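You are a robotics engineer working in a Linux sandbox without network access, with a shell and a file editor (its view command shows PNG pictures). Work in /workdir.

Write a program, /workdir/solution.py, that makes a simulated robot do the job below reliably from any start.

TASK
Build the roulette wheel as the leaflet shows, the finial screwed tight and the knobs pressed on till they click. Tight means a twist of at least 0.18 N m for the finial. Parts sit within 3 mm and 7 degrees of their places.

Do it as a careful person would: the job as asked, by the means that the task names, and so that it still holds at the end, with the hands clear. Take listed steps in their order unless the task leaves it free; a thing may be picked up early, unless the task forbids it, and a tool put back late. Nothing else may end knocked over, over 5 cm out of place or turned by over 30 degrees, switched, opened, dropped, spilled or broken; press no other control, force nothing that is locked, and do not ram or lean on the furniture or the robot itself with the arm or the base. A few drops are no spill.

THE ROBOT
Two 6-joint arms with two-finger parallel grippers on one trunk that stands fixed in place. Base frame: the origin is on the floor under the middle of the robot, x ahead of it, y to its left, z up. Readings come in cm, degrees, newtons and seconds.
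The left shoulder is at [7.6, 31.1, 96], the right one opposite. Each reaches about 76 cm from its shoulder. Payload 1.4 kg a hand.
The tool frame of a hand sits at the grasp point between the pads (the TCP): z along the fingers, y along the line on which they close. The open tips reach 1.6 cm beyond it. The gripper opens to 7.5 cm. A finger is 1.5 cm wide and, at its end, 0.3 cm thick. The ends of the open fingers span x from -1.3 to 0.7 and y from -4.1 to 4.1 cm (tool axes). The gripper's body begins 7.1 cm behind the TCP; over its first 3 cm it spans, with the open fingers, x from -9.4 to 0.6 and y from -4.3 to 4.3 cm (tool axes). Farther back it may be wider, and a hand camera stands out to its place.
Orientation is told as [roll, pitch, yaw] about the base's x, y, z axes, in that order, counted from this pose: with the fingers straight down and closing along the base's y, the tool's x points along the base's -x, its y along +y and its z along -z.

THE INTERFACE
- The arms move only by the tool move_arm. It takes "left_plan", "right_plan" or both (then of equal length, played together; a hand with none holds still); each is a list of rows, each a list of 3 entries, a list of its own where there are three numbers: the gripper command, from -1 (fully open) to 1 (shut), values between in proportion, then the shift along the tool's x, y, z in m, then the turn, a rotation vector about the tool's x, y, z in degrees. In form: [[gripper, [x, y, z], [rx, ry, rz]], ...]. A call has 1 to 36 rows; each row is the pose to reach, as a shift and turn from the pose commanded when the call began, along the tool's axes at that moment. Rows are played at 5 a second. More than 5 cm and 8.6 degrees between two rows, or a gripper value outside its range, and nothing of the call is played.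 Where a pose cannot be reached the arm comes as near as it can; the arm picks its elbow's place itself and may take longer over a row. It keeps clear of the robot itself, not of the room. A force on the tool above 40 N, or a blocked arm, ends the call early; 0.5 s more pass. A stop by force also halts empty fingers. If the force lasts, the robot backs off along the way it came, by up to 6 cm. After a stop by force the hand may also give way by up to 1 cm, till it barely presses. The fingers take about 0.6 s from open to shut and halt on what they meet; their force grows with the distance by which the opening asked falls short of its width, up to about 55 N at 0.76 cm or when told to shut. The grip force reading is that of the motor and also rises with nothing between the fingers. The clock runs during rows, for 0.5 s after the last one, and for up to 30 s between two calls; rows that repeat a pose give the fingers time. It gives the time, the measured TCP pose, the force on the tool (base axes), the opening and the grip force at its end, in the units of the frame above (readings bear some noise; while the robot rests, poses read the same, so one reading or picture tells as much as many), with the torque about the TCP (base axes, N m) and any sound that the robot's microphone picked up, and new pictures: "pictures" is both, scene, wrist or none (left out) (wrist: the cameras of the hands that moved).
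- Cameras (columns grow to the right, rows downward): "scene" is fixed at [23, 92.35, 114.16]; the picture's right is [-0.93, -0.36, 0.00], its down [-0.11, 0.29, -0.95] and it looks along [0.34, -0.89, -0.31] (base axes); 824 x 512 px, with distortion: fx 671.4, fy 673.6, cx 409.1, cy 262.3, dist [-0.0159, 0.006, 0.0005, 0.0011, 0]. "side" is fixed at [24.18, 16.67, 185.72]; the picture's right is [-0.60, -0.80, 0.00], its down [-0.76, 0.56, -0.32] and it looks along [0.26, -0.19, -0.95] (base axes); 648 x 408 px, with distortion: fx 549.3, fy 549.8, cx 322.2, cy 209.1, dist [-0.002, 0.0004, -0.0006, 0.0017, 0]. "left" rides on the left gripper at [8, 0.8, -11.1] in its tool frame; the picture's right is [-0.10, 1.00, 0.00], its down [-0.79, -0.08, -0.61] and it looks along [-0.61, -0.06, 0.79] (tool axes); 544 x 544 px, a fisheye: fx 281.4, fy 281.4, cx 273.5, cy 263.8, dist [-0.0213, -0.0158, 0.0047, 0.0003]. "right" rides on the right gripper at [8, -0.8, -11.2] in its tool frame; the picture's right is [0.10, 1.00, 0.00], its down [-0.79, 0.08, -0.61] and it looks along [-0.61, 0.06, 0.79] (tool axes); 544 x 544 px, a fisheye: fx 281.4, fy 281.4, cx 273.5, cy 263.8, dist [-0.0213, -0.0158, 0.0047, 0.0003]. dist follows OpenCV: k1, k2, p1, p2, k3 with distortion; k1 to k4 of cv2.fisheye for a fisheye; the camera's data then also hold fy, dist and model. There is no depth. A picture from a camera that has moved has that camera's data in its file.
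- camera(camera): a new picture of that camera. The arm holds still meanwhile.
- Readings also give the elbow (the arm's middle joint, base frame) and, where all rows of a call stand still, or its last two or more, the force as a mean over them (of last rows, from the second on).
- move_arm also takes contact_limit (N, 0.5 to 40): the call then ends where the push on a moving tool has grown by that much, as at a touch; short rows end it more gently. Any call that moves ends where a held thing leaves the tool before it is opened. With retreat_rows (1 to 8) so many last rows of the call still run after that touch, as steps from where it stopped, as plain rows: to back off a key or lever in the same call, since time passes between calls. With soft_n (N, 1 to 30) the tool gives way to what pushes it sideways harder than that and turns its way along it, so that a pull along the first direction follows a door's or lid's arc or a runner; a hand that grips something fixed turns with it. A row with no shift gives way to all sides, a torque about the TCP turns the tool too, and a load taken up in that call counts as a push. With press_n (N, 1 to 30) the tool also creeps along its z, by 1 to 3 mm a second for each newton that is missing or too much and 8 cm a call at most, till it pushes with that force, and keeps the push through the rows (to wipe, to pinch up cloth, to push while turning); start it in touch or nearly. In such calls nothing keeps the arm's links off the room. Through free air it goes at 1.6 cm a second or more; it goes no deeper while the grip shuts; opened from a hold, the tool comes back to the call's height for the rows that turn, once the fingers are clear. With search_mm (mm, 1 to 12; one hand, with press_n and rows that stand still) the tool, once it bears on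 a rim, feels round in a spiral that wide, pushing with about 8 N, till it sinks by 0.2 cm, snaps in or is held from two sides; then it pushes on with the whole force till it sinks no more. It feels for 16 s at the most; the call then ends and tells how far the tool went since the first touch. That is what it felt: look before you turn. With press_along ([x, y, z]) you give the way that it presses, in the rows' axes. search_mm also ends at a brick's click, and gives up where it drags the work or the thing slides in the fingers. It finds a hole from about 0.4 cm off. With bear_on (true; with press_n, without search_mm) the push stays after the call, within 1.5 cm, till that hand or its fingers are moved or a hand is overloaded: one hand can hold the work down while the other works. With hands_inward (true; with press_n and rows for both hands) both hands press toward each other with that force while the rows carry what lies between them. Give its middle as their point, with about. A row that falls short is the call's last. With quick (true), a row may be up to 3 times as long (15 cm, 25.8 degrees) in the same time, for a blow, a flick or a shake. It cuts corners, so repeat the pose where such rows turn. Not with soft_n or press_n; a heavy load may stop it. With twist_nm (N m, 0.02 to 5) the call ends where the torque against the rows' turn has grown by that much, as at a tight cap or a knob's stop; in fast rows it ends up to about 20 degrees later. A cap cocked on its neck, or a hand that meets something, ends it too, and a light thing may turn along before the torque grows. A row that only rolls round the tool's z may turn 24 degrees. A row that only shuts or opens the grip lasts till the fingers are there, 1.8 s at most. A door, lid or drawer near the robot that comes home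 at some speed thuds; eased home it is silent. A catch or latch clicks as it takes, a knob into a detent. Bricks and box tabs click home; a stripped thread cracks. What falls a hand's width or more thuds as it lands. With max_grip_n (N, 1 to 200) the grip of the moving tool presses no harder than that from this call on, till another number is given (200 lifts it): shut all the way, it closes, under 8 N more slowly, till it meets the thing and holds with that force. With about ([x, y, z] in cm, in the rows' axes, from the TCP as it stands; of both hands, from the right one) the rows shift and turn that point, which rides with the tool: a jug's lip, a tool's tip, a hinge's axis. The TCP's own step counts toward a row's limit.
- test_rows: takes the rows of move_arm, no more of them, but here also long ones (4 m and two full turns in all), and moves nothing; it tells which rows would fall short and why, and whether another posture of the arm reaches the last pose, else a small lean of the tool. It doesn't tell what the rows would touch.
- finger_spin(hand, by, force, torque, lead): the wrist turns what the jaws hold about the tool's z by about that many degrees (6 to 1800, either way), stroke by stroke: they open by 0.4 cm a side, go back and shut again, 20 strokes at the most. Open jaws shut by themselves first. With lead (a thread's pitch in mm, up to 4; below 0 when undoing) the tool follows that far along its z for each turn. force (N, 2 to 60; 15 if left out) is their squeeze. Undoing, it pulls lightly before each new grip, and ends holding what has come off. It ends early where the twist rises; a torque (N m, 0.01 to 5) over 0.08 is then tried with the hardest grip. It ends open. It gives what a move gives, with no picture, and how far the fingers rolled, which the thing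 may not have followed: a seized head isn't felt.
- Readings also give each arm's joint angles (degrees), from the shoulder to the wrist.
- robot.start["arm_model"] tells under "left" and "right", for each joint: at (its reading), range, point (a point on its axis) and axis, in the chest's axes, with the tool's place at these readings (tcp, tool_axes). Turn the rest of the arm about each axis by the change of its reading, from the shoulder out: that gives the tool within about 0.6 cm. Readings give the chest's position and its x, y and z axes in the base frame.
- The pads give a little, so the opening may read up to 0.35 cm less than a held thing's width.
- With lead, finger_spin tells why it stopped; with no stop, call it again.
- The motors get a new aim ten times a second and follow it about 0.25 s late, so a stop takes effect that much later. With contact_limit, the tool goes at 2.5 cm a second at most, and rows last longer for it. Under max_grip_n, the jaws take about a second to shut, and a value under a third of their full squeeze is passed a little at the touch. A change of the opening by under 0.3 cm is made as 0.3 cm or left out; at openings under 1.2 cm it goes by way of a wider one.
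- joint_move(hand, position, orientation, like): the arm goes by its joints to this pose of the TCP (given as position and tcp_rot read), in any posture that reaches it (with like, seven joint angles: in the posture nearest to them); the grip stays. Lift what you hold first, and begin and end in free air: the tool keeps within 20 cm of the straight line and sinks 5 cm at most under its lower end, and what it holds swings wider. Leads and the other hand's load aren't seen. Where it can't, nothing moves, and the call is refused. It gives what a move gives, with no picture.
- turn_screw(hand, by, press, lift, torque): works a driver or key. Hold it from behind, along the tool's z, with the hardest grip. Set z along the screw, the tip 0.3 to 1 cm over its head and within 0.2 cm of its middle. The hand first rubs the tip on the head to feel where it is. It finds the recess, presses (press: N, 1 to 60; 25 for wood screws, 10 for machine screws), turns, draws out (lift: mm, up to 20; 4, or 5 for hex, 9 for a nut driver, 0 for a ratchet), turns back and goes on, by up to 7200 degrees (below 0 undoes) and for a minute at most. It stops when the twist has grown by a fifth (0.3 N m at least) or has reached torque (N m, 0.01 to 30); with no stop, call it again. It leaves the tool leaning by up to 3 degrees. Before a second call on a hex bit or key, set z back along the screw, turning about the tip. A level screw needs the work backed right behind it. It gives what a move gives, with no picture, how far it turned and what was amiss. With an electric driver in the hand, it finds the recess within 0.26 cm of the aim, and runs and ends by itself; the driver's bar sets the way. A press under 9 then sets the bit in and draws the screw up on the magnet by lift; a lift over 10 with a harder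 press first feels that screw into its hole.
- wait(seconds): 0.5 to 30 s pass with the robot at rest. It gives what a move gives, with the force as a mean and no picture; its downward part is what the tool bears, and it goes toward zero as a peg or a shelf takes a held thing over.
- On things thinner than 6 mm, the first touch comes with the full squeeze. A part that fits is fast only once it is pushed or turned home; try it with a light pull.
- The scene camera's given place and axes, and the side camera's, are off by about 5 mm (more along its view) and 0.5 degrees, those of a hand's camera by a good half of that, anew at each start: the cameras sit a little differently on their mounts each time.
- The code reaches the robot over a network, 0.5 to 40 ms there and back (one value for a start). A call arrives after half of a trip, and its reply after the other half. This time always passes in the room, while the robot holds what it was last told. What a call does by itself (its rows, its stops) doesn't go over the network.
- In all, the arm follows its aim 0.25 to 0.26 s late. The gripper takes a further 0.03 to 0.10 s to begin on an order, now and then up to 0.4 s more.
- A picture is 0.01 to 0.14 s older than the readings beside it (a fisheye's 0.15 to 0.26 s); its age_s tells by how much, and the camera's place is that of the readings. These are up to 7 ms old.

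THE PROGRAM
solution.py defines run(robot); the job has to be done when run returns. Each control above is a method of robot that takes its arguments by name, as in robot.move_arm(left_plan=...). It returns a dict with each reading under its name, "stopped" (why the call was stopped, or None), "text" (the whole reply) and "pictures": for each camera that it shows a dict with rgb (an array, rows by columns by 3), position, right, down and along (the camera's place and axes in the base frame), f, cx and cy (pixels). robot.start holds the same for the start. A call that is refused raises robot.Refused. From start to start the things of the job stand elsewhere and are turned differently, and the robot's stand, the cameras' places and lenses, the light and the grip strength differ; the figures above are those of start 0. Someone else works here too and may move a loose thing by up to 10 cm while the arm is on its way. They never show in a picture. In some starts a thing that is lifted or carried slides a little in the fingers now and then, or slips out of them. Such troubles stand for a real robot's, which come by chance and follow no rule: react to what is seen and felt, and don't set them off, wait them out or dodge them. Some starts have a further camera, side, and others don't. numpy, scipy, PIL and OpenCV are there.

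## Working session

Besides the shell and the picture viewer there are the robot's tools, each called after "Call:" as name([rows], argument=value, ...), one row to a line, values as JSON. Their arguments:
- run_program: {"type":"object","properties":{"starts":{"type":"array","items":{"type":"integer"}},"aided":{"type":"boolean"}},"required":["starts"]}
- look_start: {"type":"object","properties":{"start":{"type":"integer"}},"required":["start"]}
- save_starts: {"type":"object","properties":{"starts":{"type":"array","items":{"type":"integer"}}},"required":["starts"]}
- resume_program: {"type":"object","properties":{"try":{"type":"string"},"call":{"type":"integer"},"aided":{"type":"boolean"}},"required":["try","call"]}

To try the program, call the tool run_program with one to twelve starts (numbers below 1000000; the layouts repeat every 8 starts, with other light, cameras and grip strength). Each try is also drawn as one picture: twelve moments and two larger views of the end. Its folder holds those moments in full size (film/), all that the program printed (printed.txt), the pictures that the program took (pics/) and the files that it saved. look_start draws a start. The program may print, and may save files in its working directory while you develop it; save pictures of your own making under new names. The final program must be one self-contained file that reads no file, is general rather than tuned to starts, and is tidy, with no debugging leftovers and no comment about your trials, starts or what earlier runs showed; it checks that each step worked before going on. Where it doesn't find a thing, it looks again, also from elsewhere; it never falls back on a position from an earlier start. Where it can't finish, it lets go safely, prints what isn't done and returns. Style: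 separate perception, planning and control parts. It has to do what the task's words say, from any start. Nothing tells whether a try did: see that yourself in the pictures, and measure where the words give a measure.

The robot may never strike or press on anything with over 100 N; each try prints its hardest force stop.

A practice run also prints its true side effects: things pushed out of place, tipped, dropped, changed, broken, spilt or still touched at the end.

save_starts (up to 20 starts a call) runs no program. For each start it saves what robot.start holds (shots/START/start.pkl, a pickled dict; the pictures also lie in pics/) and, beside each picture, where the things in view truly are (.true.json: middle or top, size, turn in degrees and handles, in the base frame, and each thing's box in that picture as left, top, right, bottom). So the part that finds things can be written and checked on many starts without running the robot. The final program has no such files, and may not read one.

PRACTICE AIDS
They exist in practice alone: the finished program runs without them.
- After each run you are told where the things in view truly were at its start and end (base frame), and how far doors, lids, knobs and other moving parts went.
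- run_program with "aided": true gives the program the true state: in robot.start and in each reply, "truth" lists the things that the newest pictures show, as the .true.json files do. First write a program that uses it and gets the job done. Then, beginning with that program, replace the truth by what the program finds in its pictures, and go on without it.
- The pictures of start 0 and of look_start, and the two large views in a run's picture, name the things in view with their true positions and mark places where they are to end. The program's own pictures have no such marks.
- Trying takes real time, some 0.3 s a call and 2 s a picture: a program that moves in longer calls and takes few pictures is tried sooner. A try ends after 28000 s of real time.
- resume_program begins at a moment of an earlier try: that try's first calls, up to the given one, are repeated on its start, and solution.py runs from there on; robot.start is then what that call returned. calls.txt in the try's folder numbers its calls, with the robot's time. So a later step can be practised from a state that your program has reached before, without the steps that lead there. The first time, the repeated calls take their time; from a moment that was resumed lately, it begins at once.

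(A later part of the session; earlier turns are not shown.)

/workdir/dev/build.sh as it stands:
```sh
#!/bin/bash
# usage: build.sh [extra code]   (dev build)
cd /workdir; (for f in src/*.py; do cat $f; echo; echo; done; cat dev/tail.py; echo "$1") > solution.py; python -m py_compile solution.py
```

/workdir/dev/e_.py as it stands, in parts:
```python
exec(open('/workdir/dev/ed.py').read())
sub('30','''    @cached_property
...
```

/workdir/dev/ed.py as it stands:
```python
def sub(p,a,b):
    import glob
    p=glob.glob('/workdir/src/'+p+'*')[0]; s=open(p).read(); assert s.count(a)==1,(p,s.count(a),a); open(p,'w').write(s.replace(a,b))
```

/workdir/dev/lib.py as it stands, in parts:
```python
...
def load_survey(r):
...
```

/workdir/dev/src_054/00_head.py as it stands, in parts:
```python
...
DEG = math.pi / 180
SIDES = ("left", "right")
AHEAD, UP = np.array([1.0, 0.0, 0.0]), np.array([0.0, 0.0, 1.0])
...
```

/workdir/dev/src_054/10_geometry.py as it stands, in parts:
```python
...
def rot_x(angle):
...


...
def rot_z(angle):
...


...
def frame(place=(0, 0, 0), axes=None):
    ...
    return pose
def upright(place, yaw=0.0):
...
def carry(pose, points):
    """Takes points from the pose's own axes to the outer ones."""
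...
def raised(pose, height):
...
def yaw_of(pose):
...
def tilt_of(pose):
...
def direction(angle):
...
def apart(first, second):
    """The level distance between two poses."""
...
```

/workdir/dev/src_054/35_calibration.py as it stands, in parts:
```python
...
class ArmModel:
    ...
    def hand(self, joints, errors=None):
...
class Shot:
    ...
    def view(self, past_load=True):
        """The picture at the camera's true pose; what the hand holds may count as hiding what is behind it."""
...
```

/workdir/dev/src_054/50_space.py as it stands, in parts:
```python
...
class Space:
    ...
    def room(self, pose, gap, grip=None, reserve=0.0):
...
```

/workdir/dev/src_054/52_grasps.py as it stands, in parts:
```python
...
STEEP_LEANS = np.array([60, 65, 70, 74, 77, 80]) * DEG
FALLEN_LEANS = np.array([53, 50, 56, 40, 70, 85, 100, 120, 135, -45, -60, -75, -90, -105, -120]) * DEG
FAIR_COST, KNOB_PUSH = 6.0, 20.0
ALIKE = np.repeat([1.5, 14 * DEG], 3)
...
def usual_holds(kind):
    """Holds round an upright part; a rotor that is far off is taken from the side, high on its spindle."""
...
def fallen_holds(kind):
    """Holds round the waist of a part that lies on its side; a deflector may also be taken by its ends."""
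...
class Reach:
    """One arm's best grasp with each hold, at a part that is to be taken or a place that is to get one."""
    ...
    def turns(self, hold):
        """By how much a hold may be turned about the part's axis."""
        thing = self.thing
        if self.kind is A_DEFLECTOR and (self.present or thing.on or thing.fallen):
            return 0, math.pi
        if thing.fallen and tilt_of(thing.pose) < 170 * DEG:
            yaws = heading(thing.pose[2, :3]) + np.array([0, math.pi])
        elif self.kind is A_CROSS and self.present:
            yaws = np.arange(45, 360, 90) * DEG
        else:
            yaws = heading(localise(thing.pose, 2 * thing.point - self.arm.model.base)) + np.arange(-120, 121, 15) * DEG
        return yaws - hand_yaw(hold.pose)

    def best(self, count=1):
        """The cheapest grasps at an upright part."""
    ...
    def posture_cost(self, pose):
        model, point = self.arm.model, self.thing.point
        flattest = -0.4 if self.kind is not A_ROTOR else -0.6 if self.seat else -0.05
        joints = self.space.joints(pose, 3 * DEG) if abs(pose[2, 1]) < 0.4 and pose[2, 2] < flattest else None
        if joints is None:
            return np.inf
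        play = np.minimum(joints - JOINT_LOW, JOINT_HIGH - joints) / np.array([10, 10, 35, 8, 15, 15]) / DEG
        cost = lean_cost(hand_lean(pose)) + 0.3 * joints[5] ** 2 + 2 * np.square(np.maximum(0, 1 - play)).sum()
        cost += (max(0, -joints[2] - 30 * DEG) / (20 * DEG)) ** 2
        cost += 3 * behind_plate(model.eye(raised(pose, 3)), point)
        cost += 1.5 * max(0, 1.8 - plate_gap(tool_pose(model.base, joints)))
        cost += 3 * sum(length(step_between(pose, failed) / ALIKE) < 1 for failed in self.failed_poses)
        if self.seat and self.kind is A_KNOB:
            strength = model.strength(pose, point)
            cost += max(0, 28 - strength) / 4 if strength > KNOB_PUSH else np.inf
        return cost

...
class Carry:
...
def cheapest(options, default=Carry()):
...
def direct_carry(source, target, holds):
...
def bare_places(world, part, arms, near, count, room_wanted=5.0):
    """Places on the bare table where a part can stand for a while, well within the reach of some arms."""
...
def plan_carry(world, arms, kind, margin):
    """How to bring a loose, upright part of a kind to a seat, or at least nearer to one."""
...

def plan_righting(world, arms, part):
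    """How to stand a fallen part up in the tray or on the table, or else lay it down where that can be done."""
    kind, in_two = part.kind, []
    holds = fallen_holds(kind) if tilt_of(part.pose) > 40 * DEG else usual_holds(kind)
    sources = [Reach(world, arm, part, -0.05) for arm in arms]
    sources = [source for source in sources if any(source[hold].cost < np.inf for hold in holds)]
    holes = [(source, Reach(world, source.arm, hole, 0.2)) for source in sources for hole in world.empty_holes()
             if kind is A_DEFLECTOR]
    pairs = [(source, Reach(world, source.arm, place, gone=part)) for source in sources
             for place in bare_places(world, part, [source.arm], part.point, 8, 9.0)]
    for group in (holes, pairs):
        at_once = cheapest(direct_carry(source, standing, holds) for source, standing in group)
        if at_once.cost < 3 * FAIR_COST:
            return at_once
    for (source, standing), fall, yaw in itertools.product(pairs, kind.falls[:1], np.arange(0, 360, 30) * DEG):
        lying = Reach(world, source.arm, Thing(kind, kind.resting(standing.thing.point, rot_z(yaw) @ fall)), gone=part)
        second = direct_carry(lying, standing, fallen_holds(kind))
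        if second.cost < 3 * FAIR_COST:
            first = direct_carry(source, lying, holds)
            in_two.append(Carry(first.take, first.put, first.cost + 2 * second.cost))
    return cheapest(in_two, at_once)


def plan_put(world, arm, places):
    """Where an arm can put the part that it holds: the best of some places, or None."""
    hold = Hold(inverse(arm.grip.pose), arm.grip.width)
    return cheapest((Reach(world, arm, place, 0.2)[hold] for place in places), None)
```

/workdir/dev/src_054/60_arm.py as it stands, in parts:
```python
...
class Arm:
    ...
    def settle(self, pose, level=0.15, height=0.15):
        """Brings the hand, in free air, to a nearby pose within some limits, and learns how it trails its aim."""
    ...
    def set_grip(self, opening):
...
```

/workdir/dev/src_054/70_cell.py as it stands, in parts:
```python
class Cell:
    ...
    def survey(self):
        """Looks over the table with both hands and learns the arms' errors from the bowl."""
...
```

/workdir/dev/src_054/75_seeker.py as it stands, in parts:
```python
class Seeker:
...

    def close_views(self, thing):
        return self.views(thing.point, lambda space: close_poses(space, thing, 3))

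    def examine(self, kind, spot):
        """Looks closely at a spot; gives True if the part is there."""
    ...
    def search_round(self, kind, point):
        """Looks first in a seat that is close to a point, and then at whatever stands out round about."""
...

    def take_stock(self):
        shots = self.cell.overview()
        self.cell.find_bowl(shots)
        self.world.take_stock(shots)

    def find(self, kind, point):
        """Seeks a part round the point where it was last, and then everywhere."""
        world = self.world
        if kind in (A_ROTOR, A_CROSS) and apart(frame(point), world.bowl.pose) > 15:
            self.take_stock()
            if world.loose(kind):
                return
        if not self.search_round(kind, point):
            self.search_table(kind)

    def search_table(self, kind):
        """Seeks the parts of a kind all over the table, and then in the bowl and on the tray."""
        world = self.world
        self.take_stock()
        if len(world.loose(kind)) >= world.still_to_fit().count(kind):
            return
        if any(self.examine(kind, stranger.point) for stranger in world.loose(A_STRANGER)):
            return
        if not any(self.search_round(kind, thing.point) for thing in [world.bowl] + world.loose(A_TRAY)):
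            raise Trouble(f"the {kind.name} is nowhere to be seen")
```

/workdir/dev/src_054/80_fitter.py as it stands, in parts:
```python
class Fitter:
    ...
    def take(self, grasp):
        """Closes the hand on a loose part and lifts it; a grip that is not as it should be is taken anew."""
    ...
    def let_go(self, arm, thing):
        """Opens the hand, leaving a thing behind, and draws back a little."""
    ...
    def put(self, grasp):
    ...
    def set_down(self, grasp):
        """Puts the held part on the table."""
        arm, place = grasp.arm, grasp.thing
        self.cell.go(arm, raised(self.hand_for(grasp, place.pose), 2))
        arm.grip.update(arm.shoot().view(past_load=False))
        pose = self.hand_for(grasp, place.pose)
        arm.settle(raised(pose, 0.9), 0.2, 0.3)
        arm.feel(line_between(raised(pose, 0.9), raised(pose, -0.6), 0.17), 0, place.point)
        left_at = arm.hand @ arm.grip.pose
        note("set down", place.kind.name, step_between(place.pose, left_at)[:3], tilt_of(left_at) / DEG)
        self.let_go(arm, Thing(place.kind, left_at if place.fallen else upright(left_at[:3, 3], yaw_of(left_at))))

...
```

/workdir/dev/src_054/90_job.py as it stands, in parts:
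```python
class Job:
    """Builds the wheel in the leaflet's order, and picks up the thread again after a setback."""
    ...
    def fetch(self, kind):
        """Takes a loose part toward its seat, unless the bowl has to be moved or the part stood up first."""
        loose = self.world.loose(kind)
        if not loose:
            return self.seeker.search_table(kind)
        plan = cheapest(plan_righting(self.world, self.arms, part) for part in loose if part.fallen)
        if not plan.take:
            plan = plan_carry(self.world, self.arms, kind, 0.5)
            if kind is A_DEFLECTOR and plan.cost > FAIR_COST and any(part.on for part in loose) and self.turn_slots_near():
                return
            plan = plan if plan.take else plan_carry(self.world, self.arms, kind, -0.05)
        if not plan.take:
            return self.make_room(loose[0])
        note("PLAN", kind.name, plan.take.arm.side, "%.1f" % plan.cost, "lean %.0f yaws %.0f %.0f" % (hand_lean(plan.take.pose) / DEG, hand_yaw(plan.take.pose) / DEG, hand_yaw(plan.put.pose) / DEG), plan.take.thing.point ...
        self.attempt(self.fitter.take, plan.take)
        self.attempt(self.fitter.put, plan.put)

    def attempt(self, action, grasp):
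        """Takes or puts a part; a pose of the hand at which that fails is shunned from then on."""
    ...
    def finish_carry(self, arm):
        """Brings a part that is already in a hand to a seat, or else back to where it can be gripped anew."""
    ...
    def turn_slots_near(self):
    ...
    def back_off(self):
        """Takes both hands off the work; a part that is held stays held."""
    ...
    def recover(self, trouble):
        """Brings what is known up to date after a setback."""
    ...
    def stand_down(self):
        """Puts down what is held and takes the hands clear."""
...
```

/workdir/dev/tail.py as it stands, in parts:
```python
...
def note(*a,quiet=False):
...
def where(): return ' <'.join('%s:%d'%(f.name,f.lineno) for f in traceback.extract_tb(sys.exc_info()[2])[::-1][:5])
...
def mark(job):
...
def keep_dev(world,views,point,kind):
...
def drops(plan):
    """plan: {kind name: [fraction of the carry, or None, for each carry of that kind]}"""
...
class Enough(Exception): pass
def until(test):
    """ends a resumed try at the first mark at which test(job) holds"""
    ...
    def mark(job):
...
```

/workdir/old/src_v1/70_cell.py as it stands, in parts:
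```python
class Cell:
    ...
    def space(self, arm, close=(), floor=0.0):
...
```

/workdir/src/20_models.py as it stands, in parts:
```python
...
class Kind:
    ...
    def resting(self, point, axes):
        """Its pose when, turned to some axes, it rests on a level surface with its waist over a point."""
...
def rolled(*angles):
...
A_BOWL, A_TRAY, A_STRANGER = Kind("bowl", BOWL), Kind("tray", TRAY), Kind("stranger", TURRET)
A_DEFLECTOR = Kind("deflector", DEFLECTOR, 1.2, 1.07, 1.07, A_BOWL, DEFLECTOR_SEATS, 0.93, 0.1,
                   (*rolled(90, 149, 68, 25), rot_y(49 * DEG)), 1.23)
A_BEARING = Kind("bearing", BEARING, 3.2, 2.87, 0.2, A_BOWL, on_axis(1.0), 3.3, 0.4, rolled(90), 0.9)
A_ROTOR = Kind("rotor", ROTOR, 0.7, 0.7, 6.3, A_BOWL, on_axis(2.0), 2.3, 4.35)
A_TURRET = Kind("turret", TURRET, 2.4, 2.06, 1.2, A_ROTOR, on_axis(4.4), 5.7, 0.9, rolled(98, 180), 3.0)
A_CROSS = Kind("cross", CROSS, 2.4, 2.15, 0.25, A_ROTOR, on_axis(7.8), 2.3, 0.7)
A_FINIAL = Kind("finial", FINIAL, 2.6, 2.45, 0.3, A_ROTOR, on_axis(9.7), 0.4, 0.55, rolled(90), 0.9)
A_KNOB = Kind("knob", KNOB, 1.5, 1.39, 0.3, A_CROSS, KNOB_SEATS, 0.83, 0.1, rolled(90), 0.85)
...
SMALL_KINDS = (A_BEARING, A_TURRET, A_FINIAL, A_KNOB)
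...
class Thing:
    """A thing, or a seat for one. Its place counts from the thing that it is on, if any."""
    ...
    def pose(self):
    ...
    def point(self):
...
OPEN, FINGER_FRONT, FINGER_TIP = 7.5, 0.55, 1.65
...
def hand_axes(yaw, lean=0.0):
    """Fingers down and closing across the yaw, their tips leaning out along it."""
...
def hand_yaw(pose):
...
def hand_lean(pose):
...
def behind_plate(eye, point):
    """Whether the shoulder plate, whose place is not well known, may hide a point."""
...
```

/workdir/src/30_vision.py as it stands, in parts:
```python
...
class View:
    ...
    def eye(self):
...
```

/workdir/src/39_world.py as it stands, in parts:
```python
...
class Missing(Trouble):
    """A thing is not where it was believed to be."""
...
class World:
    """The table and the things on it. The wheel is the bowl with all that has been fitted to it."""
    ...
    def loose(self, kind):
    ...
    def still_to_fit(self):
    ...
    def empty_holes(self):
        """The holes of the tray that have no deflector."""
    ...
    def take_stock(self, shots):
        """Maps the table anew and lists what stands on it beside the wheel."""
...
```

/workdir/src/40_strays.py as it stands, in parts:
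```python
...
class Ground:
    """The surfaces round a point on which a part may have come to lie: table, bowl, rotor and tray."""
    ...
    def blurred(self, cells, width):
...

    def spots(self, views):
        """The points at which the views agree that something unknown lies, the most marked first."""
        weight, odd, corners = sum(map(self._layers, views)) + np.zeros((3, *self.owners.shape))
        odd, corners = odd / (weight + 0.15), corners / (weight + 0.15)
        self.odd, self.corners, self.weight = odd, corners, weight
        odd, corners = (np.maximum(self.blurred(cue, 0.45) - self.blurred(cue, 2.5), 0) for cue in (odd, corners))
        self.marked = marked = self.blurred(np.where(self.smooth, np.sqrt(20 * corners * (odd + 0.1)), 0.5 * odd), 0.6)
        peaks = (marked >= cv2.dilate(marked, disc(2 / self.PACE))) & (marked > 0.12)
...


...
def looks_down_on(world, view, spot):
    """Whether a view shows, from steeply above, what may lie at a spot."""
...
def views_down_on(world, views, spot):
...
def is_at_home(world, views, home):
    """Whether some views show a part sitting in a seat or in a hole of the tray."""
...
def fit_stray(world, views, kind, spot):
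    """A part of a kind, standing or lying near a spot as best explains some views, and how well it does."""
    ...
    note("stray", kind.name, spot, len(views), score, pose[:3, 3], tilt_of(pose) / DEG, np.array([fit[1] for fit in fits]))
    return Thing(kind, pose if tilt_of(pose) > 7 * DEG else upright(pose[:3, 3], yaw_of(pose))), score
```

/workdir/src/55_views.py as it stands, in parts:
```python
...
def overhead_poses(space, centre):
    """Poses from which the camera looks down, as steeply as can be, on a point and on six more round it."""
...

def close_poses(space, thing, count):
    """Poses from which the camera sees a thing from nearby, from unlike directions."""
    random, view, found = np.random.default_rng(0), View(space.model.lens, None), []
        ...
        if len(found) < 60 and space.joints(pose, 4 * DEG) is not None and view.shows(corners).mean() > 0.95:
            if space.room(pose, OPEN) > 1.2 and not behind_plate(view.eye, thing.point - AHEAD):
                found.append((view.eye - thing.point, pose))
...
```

```bash
cd /workdir; python - <<'EOF'
exec(open('/workdir/dev/ed.py').read())
sub('40','''    def spots(self, views):
        """The points at which the views agree that something unknown lies, the most marked first."""''','''    def spots(self, views, size):
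        """The points at which the views agree that something unknown of some size lies, the most marked first."""''')
sub('40','''        self.odd, self.corners, self.weight = odd, corners, weight
''','')
sub('40','''self.marked = marked = self.blurred(np.where(self.smooth, np.sqrt(20 * corners * (odd + 0.1)), 0.5 * odd), 0.6)''',
 '''marked = self.blurred(np.where(self.smooth, np.sqrt(20 * corners * (odd + 0.1)), 0.5 * odd), size / 5)''')
sub('40','''    return Thing(kind, pose if tilt_of(pose) > 7 * DEG else upright(pose[:3, 3], yaw_of(pose))), score
''','''    part = Thing(kind, pose if tilt_of(pose) > 10 * DEG else upright(pose[:3, 3], yaw_of(pose)))
    return part, score * (1 if len(views) > 1 else 0.9)


def likely_spots(world, views, kind, centre):
    """Where, round a point, some views suggest that a part of a kind is: in one of its homes, or astray."""
    for home in world.homes(kind):
        if apart(home.pose, frame(centre)) < Ground.REACH and is_at_home(world, views_down_on(world, views, home.point), home):
            yield home.point
    for spot in Ground(world, centre).spots(views, kind.width or 3)[:10]:
        near = views_down_on(world, views, spot)
        if len(near) < 2 or fit_stray(world, near, kind, spot)[1] > 0.68:
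            yield spot
''')
sub('55','''def close_poses(space, thing, count):
    """Poses from which the camera sees a thing from nearby, from unlike directions."""''','''def close_poses(space, thing, count, suits=lambda view: True):
    """Poses from which the camera gets a view that suits of a thing, from nearby and from unlike directions."""''')
sub('55','''            if space.room(pose, OPEN) > 1.2 and not behind_plate(view.eye, thing.point - AHEAD):''','''            if suits(view) and space.room(pose, OPEN) > 1.2 and not behind_plate(view.eye, thing.point - AHEAD):''')
s=open('src/75_seeker.py').read()
a=s.index('    def close_views'); b=s.index('    def take_stock')
s=s[:a]+'''    def examine(self, kind, spot, earlier):
        """Looks closely at a spot; gives the part that may be there, and how well that fits what is seen."""
        world = self.world
        homes = [home for home in world.homes(kind) if apart(home.pose, frame(spot)) < 1.5]
        guess = homes[0] if homes else Thing(kind, frame(spot))
        close = self.views(spot, lambda space: close_poses(space, guess, 3, lambda view: looks_down_on(world, view, spot)))
        views = views_down_on(world, [*close, *earlier], spot)
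        keep_dev(world, views, spot, kind)
        if homes and is_at_home(world, views, guess):
            return Thing(kind, guess.pose) if kind is A_KNOB else guess, 1.0
        return fit_stray(world, views, kind, spot)

    def found_among(self, kind, spots, earlier=()):
        """Examines spots in turn and lists the part where it fits best; gives False if it is at none of them."""
        part, score = None, 0.74
        for spot in itertools.islice(spots, 5):
            part, score = max((part, score), self.examine(kind, spot, earlier), key=lambda fit: fit[1])
            if score > 0.81:
                break
        if part:
            self.world.things = [part] + [thing for thing in self.world.things
                                          if thing.kind is not A_STRANGER or apart(thing.pose, part.pose) > 3]
        return part is not None

    def found_round(self, kind, point):
        """Looks first in a seat that is close to a point, and then from above at all that is round about."""
        world = self.world
        if self.found_among(kind, [home.point for home in world.homes(kind) if apart(home.pose, frame(point)) < 2]):
            return True
        middle = np.r_[point[:2], world.height]
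        views = self.views(point, lambda space: overhead_poses(space, middle), floor=5)
        keep_dev(world, views, point, kind)
        return self.found_among(kind, likely_spots(world, views, kind, point), views)

'''+s[b:]
s=s.replace('if not self.search_round(kind, point):','if not self.found_round(kind, point):')
s=s.replace('''        if any(self.examine(kind, stranger.point) for stranger in world.loose(A_STRANGER)):''','''        if self.found_among(kind, [stranger.point for stranger in world.loose(A_STRANGER)]):''')
s=s.replace('self.search_round(','self.found_round(')
open('src/75_seeker.py','w').write(s)
EOF
cat src/75_seeker.py | tail -32
```

```text
        if self.found_among(kind, [home.point for home in world.homes(kind) if apart(home.pose, frame(point)) < 2]):
            return True
        middle = np.r_[point[:2], world.height]
        views = self.views(point, lambda space: overhead_poses(space, middle), floor=5)
        keep_dev(world, views, point, kind)
        return self.found_among(kind, likely_spots(world, views, kind, point), views)

    def take_stock(self):
        shots = self.cell.overview()
        self.cell.find_bowl(shots)
        self.world.take_stock(shots)

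    def find(self, kind, point):
        """Seeks a part round the point where it was last, and then everywhere."""
        world = self.world
        if kind in (A_ROTOR, A_CROSS) and apart(frame(point), world.bowl.pose) > 15:
            self.take_stock()
            if world.loose(kind):
                return
        if not self.found_round(kind, point):
            self.search_table(kind)

    def search_table(self, kind):
        """Seeks the parts of a kind all over the table, and then in the bowl and on the tray."""
        world = self.world
        self.take_stock()
        if len(world.loose(kind)) >= world.still_to_fit().count(kind):
            return
        if self.found_among(kind, [stranger.point for stranger in world.loose(A_STRANGER)]):
            return
        if not any(self.found_round(kind, thing.point) for thing in [world.bowl] + world.loose(A_TRAY)):
            raise Trouble(f"the {kind.name} is nowhere to be seen")
```

```bash
cd /workdir; python - <<'EOF'
exec(open('/workdir/dev/ed.py').read())
sub('52','''FALLEN_LEANS = np.array([53, 50, 56, 40, 70, 85, 100, 120, 135, -45, -60, -75, -90, -105, -120]) * DEG
FAIR_COST, KNOB_PUSH = 6.0, 20.0''','''FALLEN_LEANS = np.arange(-142, 143, 7.5) * DEG
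FAIR_COST, KNOB_PUSH, RIGHTS_ITSELF = 6.0, 20.0, 20 * DEG''')
sub('52','''        if joints is None:
            return np.inf
        play =''','''        if joints is None or hand_lean(pose) < -39 * DEG:
            return np.inf
        play =''')
s=open('src/52_grasps.py').read()
a=s.index('def plan_righting'); b=s.index('def plan_put')
s=s[:a]+'''def plan_righting(world, arms, part):
    """How to stand a fallen part up, or else lay it down where that can be done."""
    kind, in_two = part.kind, []
    holds = usual_holds(kind) * (tilt_of(part.pose) < 40 * DEG) + fallen_holds(kind) * bool(kind.falls)
    sources = [Reach(world, arm, part, -0.05) for arm in arms]
    sources = [source for source in sources if any(source[hold].cost < np.inf for hold in holds)]

    def on_table(source, tilts, count):
        """Targets on the bare table, turned every way if they are tilted."""
        return [Reach(world, source.arm, Thing(kind, kind.resting(place.point, rot_z(yaw * DEG) @ axes)), gone=part)
                for place in bare_places(world, part, [source.arm], part.point, count, 9.0)
                for axes in tilts for yaw in range(0, 360, 30 if axes[2, 2] < 1 else 360)]

    def standing(source):
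        """A deflector is stood in the tray, if it can be; a round part may be left to tip back onto its base."""
        holes = [Reach(world, source.arm, hole, 0.2) for hole in world.empty_holes() if kind is A_DEFLECTOR]
        tilts = [np.eye(3)] + [rot_x(RIGHTS_ITSELF)] * (kind in SMALL_KINDS)
        return [hole for hole in holes if hole.best()] or on_table(source, tilts, 4)

    targets = {source: standing(source) for source in sources}
    at_once = cheapest(direct_carry(source, target, holds) for source in sources for target in targets[source])
    if at_once.cost < 2.5 * FAIR_COST:
        return at_once
    for source in sources:
        for lying in on_table(source, kind.falls[:1], 4):
            first = direct_carry(source, lying, holds)
            if first.take:
                second = cheapest(direct_carry(lying, target, fallen_holds(kind)) for target in targets[source])
                in_two.append(Carry(first.take, first.put, first.cost + 2 * second.cost))
    return cheapest(in_two, at_once)


'''+s[b:]
open('src/52_grasps.py','w').write(s)
sub('80','''        self.let_go(arm, Thing(place.kind, left_at if place.fallen else upright(left_at[:3, 3], yaw_of(left_at))))''',
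'''        if tilt_of(place.pose) < 1.5 * RIGHTS_ITSELF:
            left_at = upright(left_at[:3, 3] - (place.point[2] - self.world.height) * UP, yaw_of(left_at))
        self.let_go(arm, Thing(place.kind, left_at))''')
sub('90','''        plan = cheapest(plan_righting(self.world, self.arms, part) for part in loose if part.fallen)
        if not plan.take:
            plan = plan_carry(self.world, self.arms, kind, 0.5)
            if kind is A_DEFLECTOR and plan.cost > FAIR_COST and any(part.on for part in loose) and self.turn_slots_near():
                return
            plan = plan if plan.take else plan_carry(self.world, self.arms, kind, -0.05)
        if not plan.take:
''','''        plan = plan_carry(self.world, self.arms, kind, 0.5)
        if kind is A_DEFLECTOR and plan.cost > FAIR_COST and any(part.on for part in loose) and self.turn_slots_near():
            return
        if not plan.take:
            plan = cheapest(plan_righting(self.world, self.arms, part) for part in loose if part.fallen)
        if not plan.take:
            plan = plan_carry(self.world, self.arms, kind, -0.05)
        if not plan.take:
''')
EOF
cd dev; cat > t11.py <<'EOF'
exec(open('lib.py').read())
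class FA: pass
rng=np.random.default_rng(1)
for r in sys.argv[1:]:
    M,shots,B=load_survey(r); W=World(); W.bowl=Thing(A_BOWL,B); W.height=B[2,3]; W.things=[W.bowl]; n=note; note=lambda *a,**k:0; W.take_stock(shots)
    A=[FA(),FA()]
    for a,m,o,s in zip(A,M,A[::-1],SIDES): a.model=m; a.other=o; a.side=s; a.grip=None
    tray=[t for t in W.things if t.kind is A_TRAY][0]; all_=list(W.things)
    for k,f,where in ((A_DEFLECTOR,0,'tray'),(A_DEFLECTOR,0,'beside'),(A_DEFLECTOR,1,'tray'),(A_DEFLECTOR,2,'beside'),(A_DEFLECTOR,3,'tray'),(A_DEFLECTOR,4,'tray'),(A_DEFLECTOR,0,'well'),(A_KNOB,0,'own'),(A_TURRET,0,'own'),(A_TURRET,1,'own'),(A_FINIAL,0,'own'),(A_BEARING,0,'own')):
        W.things=[t for t in all_ if t.kind is not A_DEFLECTOR and not(k is not A_DEFLECTOR and t.kind is k)]
        p={'tray':lambda:carry(tray.pose,[rng.uniform(-8,8),rng.uniform(-3.5,3.5),1.59]),'beside':lambda:carry(tray.pose,[rng.uniform(-8,8),rng.choice([-1,1])*rng.uniform(5.8,7),0]),'well':lambda:W.bowl.point+5*direction(rng.uniform(0,6))+1.1*UP,'own':lambda:[t for t in all_ if t.kind is k][0].point+2*direction(rng.uniform(0,6))}[where]()
        th=Thing(k,k.resting(p,rot_z(rng.uniform(0,6.3))@k.falls[f])); W.things.append(th); out=[]
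        for leg in range(3):
            t=time.time(); c=plan_righting(W,A,th)
            if not c.take: out.append('NONE %.0fs'%(time.time()-t)); break
            out.append('%s l%.0f>%.0f c%.1f %s t%.0f %s %.0fs'%(c.take.arm.side[0],hand_lean(c.take.pose)/DEG,hand_lean(c.put.pose)/DEG,c.cost,c.put.thing.point[:2].round(),tilt_of(c.put.thing.pose)/DEG,'hole' if c.put.thing.on else '',time.time()-t))
            if tilt_of(c.put.thing.pose)<.5: break
            W.things.remove(th); th=c.put.thing; W.things.append(th)
        print(r[-3:],k.name,f,where,p[:2].round(),out,flush=True)
EOF
(timeout 570 python t11.py 038_start104 > /tmp/a.txt &) ; timeout 570 python t11.py 038_start105 038_start106; cat /tmp/a.txt
```

```text
105 deflector 0 tray [ 57. -28.] ['r l16>16 c14.6 [ 37. -15.] t90  1s', 'r l-37>53 c6.9 [ 57. -19.] t0 hole 0s']
105 deflector 0 beside [ 59. -16.] ['r l23>23 c16.2 [ 37. -15.] t90  1s', 'r l-37>53 c7.1 [ 57. -19.] t0 hole 0s']
105 deflector 1 tray [ 60. -27.] ['NONE 0s']
105 deflector 2 beside [ 62. -18.] ['r l30>8 c15.2 [ 37. -15.] t90  1s', 'r l-37>53 c6.9 [ 57. -19.] t0 hole 0s']
105 deflector 3 tray [ 58. -21.] ['r l21>46 c3.5 [ 53. -22.] t0 hole 0s']
105 deflector 4 tray [ 64. -30.] ['NONE 0s']
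105 deflector 0 well [47.  9.] ['l l8>8 c15.1 [37. 55.] t90  2s', 'l l-37>53 c7.1 [42. 52.] t0  0s']
105 knob 0 own [20. 20.] ['NONE 0s']
105 turret 0 own [29. 14.] ['r l8>8 c11.2 [ 51. -15.] t98  2s', 'r l54>-24 c5.5 [26.  1.] t20  0s']
105 turret 1 own [26. 13.] ['NONE 0s']
105 finial 0 own [23.  9.] ['r l-7>-7 c11.9 [ 37. -16.] t90  3s', 'r l-22>48 c4.7 [ 46. -16.] t20  0s']
105 bearing 0 own [19. 11.] ['NONE 0s']
106 deflector 0 tray [ 21. -65.] ['r l-37>53 c7.6 [ 25. -62.] t0 hole 0s']
106 deflector 0 beside [ 18. -56.] ['NONE 0s']
106 deflector 1 tray [ 26. -60.] ['r l37>-22 c19.4 [33.  3.] t90  1s', 'r l-37>53 c7.7 [ 25. -62.] t0 hole 0s']
106 deflector 2 beside [ 18. -52.] ['r l15>-7 c17.6 [33.  3.] t90  2s', 'r l-37>53 c7.7 [ 25. -62.] t0 hole 0s']
106 deflector 3 tray [ 24. -54.] ['r l26>0 c1.2 [ 27. -53.] t0 hole 0s']
106 deflector 4 tray [ 27. -56.] ['r l-11>38 c2.8 [ 19. -65.] t0 hole 0s']
106 deflector 0 well [ 31. -36.] ['r l8>8 c16.0 [33.  3.] t90  1s', 'r l-37>53 c7.7 [ 25. -62.] t0 hole 0s']
106 knob 0 own [43.  9.] ['r l45>-25 c5.0 [32.  4.] t20  0s']
106 turret 0 own [30. -7.] ['l l8>8 c11.1 [37. 21.] t98  5s', 'l l-23>55 c5.5 [49. 30.] t20  0s']
106 turret 1 own [ 30. -10.] ['NONE 0s']
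106 finial 0 own [20. -1.] ['NONE 0s']
106 bearing 0 own [18. -6.] ['NONE 0s']
104 deflector 0 tray [ 48. -27.] ['r l8>8 c15.1 [ 41. -51.] t90  1s', 'r l-37>53 c7.1 [ 53. -29.] t0 hole 0s']
104 deflector 0 beside [ 57. -20.] ['NONE 0s']
104 deflector 1 tray [ 51. -29.] ['r l-28>31 c19.2 [ 41. -51.] t90  1s', 'r l-37>53 c7.1 [ 53. -29.] t0 hole 0s']
104 deflector 2 beside [ 57. -23.] ['NONE 0s']
104 deflector 3 tray [ 52. -22.] ['r l-2>23 c1.3 [ 53. -29.] t0 hole 0s']
104 deflector 4 tray [ 52. -33.] ['r l-19>30 c3.8 [ 48. -20.] t0 hole 0s']
104 deflector 0 well [60.  8.] ['l l30>31 c17.4 [45. 49.] t90  1s', 'l l-37>53 c7.2 [42. 56.] t0  0s']
104 knob 0 own [70. 40.] ['NONE 0s']
104 turret 0 own [45. 27.] ['l l-30>48 c6.0 [47. 51.] t20  0s']
104 turret 1 own [42. 26.] ['NONE 0s']
104 finial 0 own [47. 35.] ['NONE 0s']
104 bearing 0 own [51. 27.] ['l l-29>40 c5.3 [48. 54.] t20  0s']
```

```bash
cd /workdir; grep -l "slipped out" runs/*/notes.txt | while read f; do echo "== $f"; grep -n "slipped out" $f | cut -c1-120; done; echo; grep -c SLID runs/04[3-6]*/notes.txt runs/051*/notes.txt | grep -v ":0"
```

```text
== runs/043_start115/notes.txt
39:[81 148s] TROUBLE the deflector slipped out of the fingers play:1954 <follow:1960 <travel:2016 <go:2021 <seat:2219
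== runs/046_start147/notes.txt
189:[320 422s] TROUBLE the turret slipped out of the fingers play:2205 <follow:2211 <travel:2268 <go:2273 <seat:2557
== runs/051_start150/notes.txt
203:[381 678s] TROUBLE the turret slipped out of the fingers play:2224 <settle:2244 <rise:2303 <take:2528 <attempt:2889

runs/044_start127/notes.txt:1
runs/044_start129/notes.txt:3
runs/045_start133/notes.txt:1
runs/045_start137/notes.txt:1
runs/046_start143/notes.txt:2
runs/046_start145/notes.txt:1
runs/046_start147/notes.txt:1
runs/051_start148/notes.txt:1
runs/051_start149/notes.txt:1
runs/051_start150/notes.txt:1
runs/051_start153/notes.txt:1
```

```bash
cd /workdir; python - <<'EOF'
exec(open('/workdir/dev/ed.py').read())
sub('20','rolled(98, 180), 3.0)','rolled(98), 3.0)')
sub('52','''        if thing.fallen and tilt_of(thing.pose) < 170 * DEG:''','''        if thing.fallen:''')
EOF
cat > dev/extra4.py <<'EOF'
MORE=14
START=int(os.getcwd().split('start')[-1]) if 'runs/' in os.getcwd() else 0
rng=np.random.default_rng(START)
if START<220:
    drops({'deflector':[None,rng.uniform(.03,.1),rng.uniform(.1,.2),None,rng.uniform(.05,.25),rng.uniform(.05,.15)]})
    until(lambda j: A_DEFLECTOR not in j.world.still_to_fit())
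else:
    def real_run(robot):
        job=Job(robot); cell=job.cell; W=job.world; cell.survey()
        for kind in (A_TURRET,A_KNOB,A_FINIAL,A_BEARING,A_KNOB,A_CROSS):
            mark(job)
            try:
                G=[g for arm in job.arms for p in W.loose(kind) if not p.fallen for g in Reach(W,arm,p).best()]
                if not G: continue
                g=cheapest(G); job.fitter.take(g); arm=g.arm
                pose=raised(arm.hand,rng.uniform(1.5,4)); lean=hand_lean(pose)
                if kind is not A_CROSS: pose=frame(pose[:3,3]+1.5*UP,hand_axes(hand_yaw(pose),lean+(42*DEG if lean<15*DEG else -42*DEG)))
                arm.settle(pose,1,1); held=arm.grip; note('DROP',kind.name,(arm.hand@held.pose)[:3,3])
                arm.grip=None; arm.set_grip(arm.gap+1.5)
                job.recover(Missing(Thing(kind,arm.hand@held.pose),'was dropped on purpose'))
                for _ in range(4):
                    try:
                        if any(a.grip for a in job.arms): job.finish_carry([a for a in job.arms if a.grip][0])
                        F=[p for p in W.loose(kind) if p.fallen]
                        if not F: break
                        plan=plan_righting(W,job.arms,F[0])
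                        if not plan.take: note('NOPLAN',kind.name,F[0].point); break
                        note("PLAN", kind.name, plan.take.arm.side, "%.1f" % plan.cost, "lean %.0f %.0f" % (hand_lean(plan.take.pose) / DEG,hand_lean(plan.put.pose) / DEG), plan.take.thing.point[:2], plan.put.thing.point, tilt_of(plan.put.thing.pose)/DEG)
                        job.attempt(job.fitter.take,plan.take); job.attempt(job.fitter.put,plan.put)
                    except Trouble as t:
                        note('TROUBLE',t,where()); job.recover(t)
                note('STATE',[(p.kind.name,p.point.round(1).tolist(),round(tilt_of(p.pose)/DEG)) for p in W.loose(kind)])
            except Trouble as t:
                note('TROUBLE',t,where()); job.back_off()
        job.stand_down()
EOF
dev/build.sh "$(cat dev/extra4.py)"
```

```text
(no output)
```

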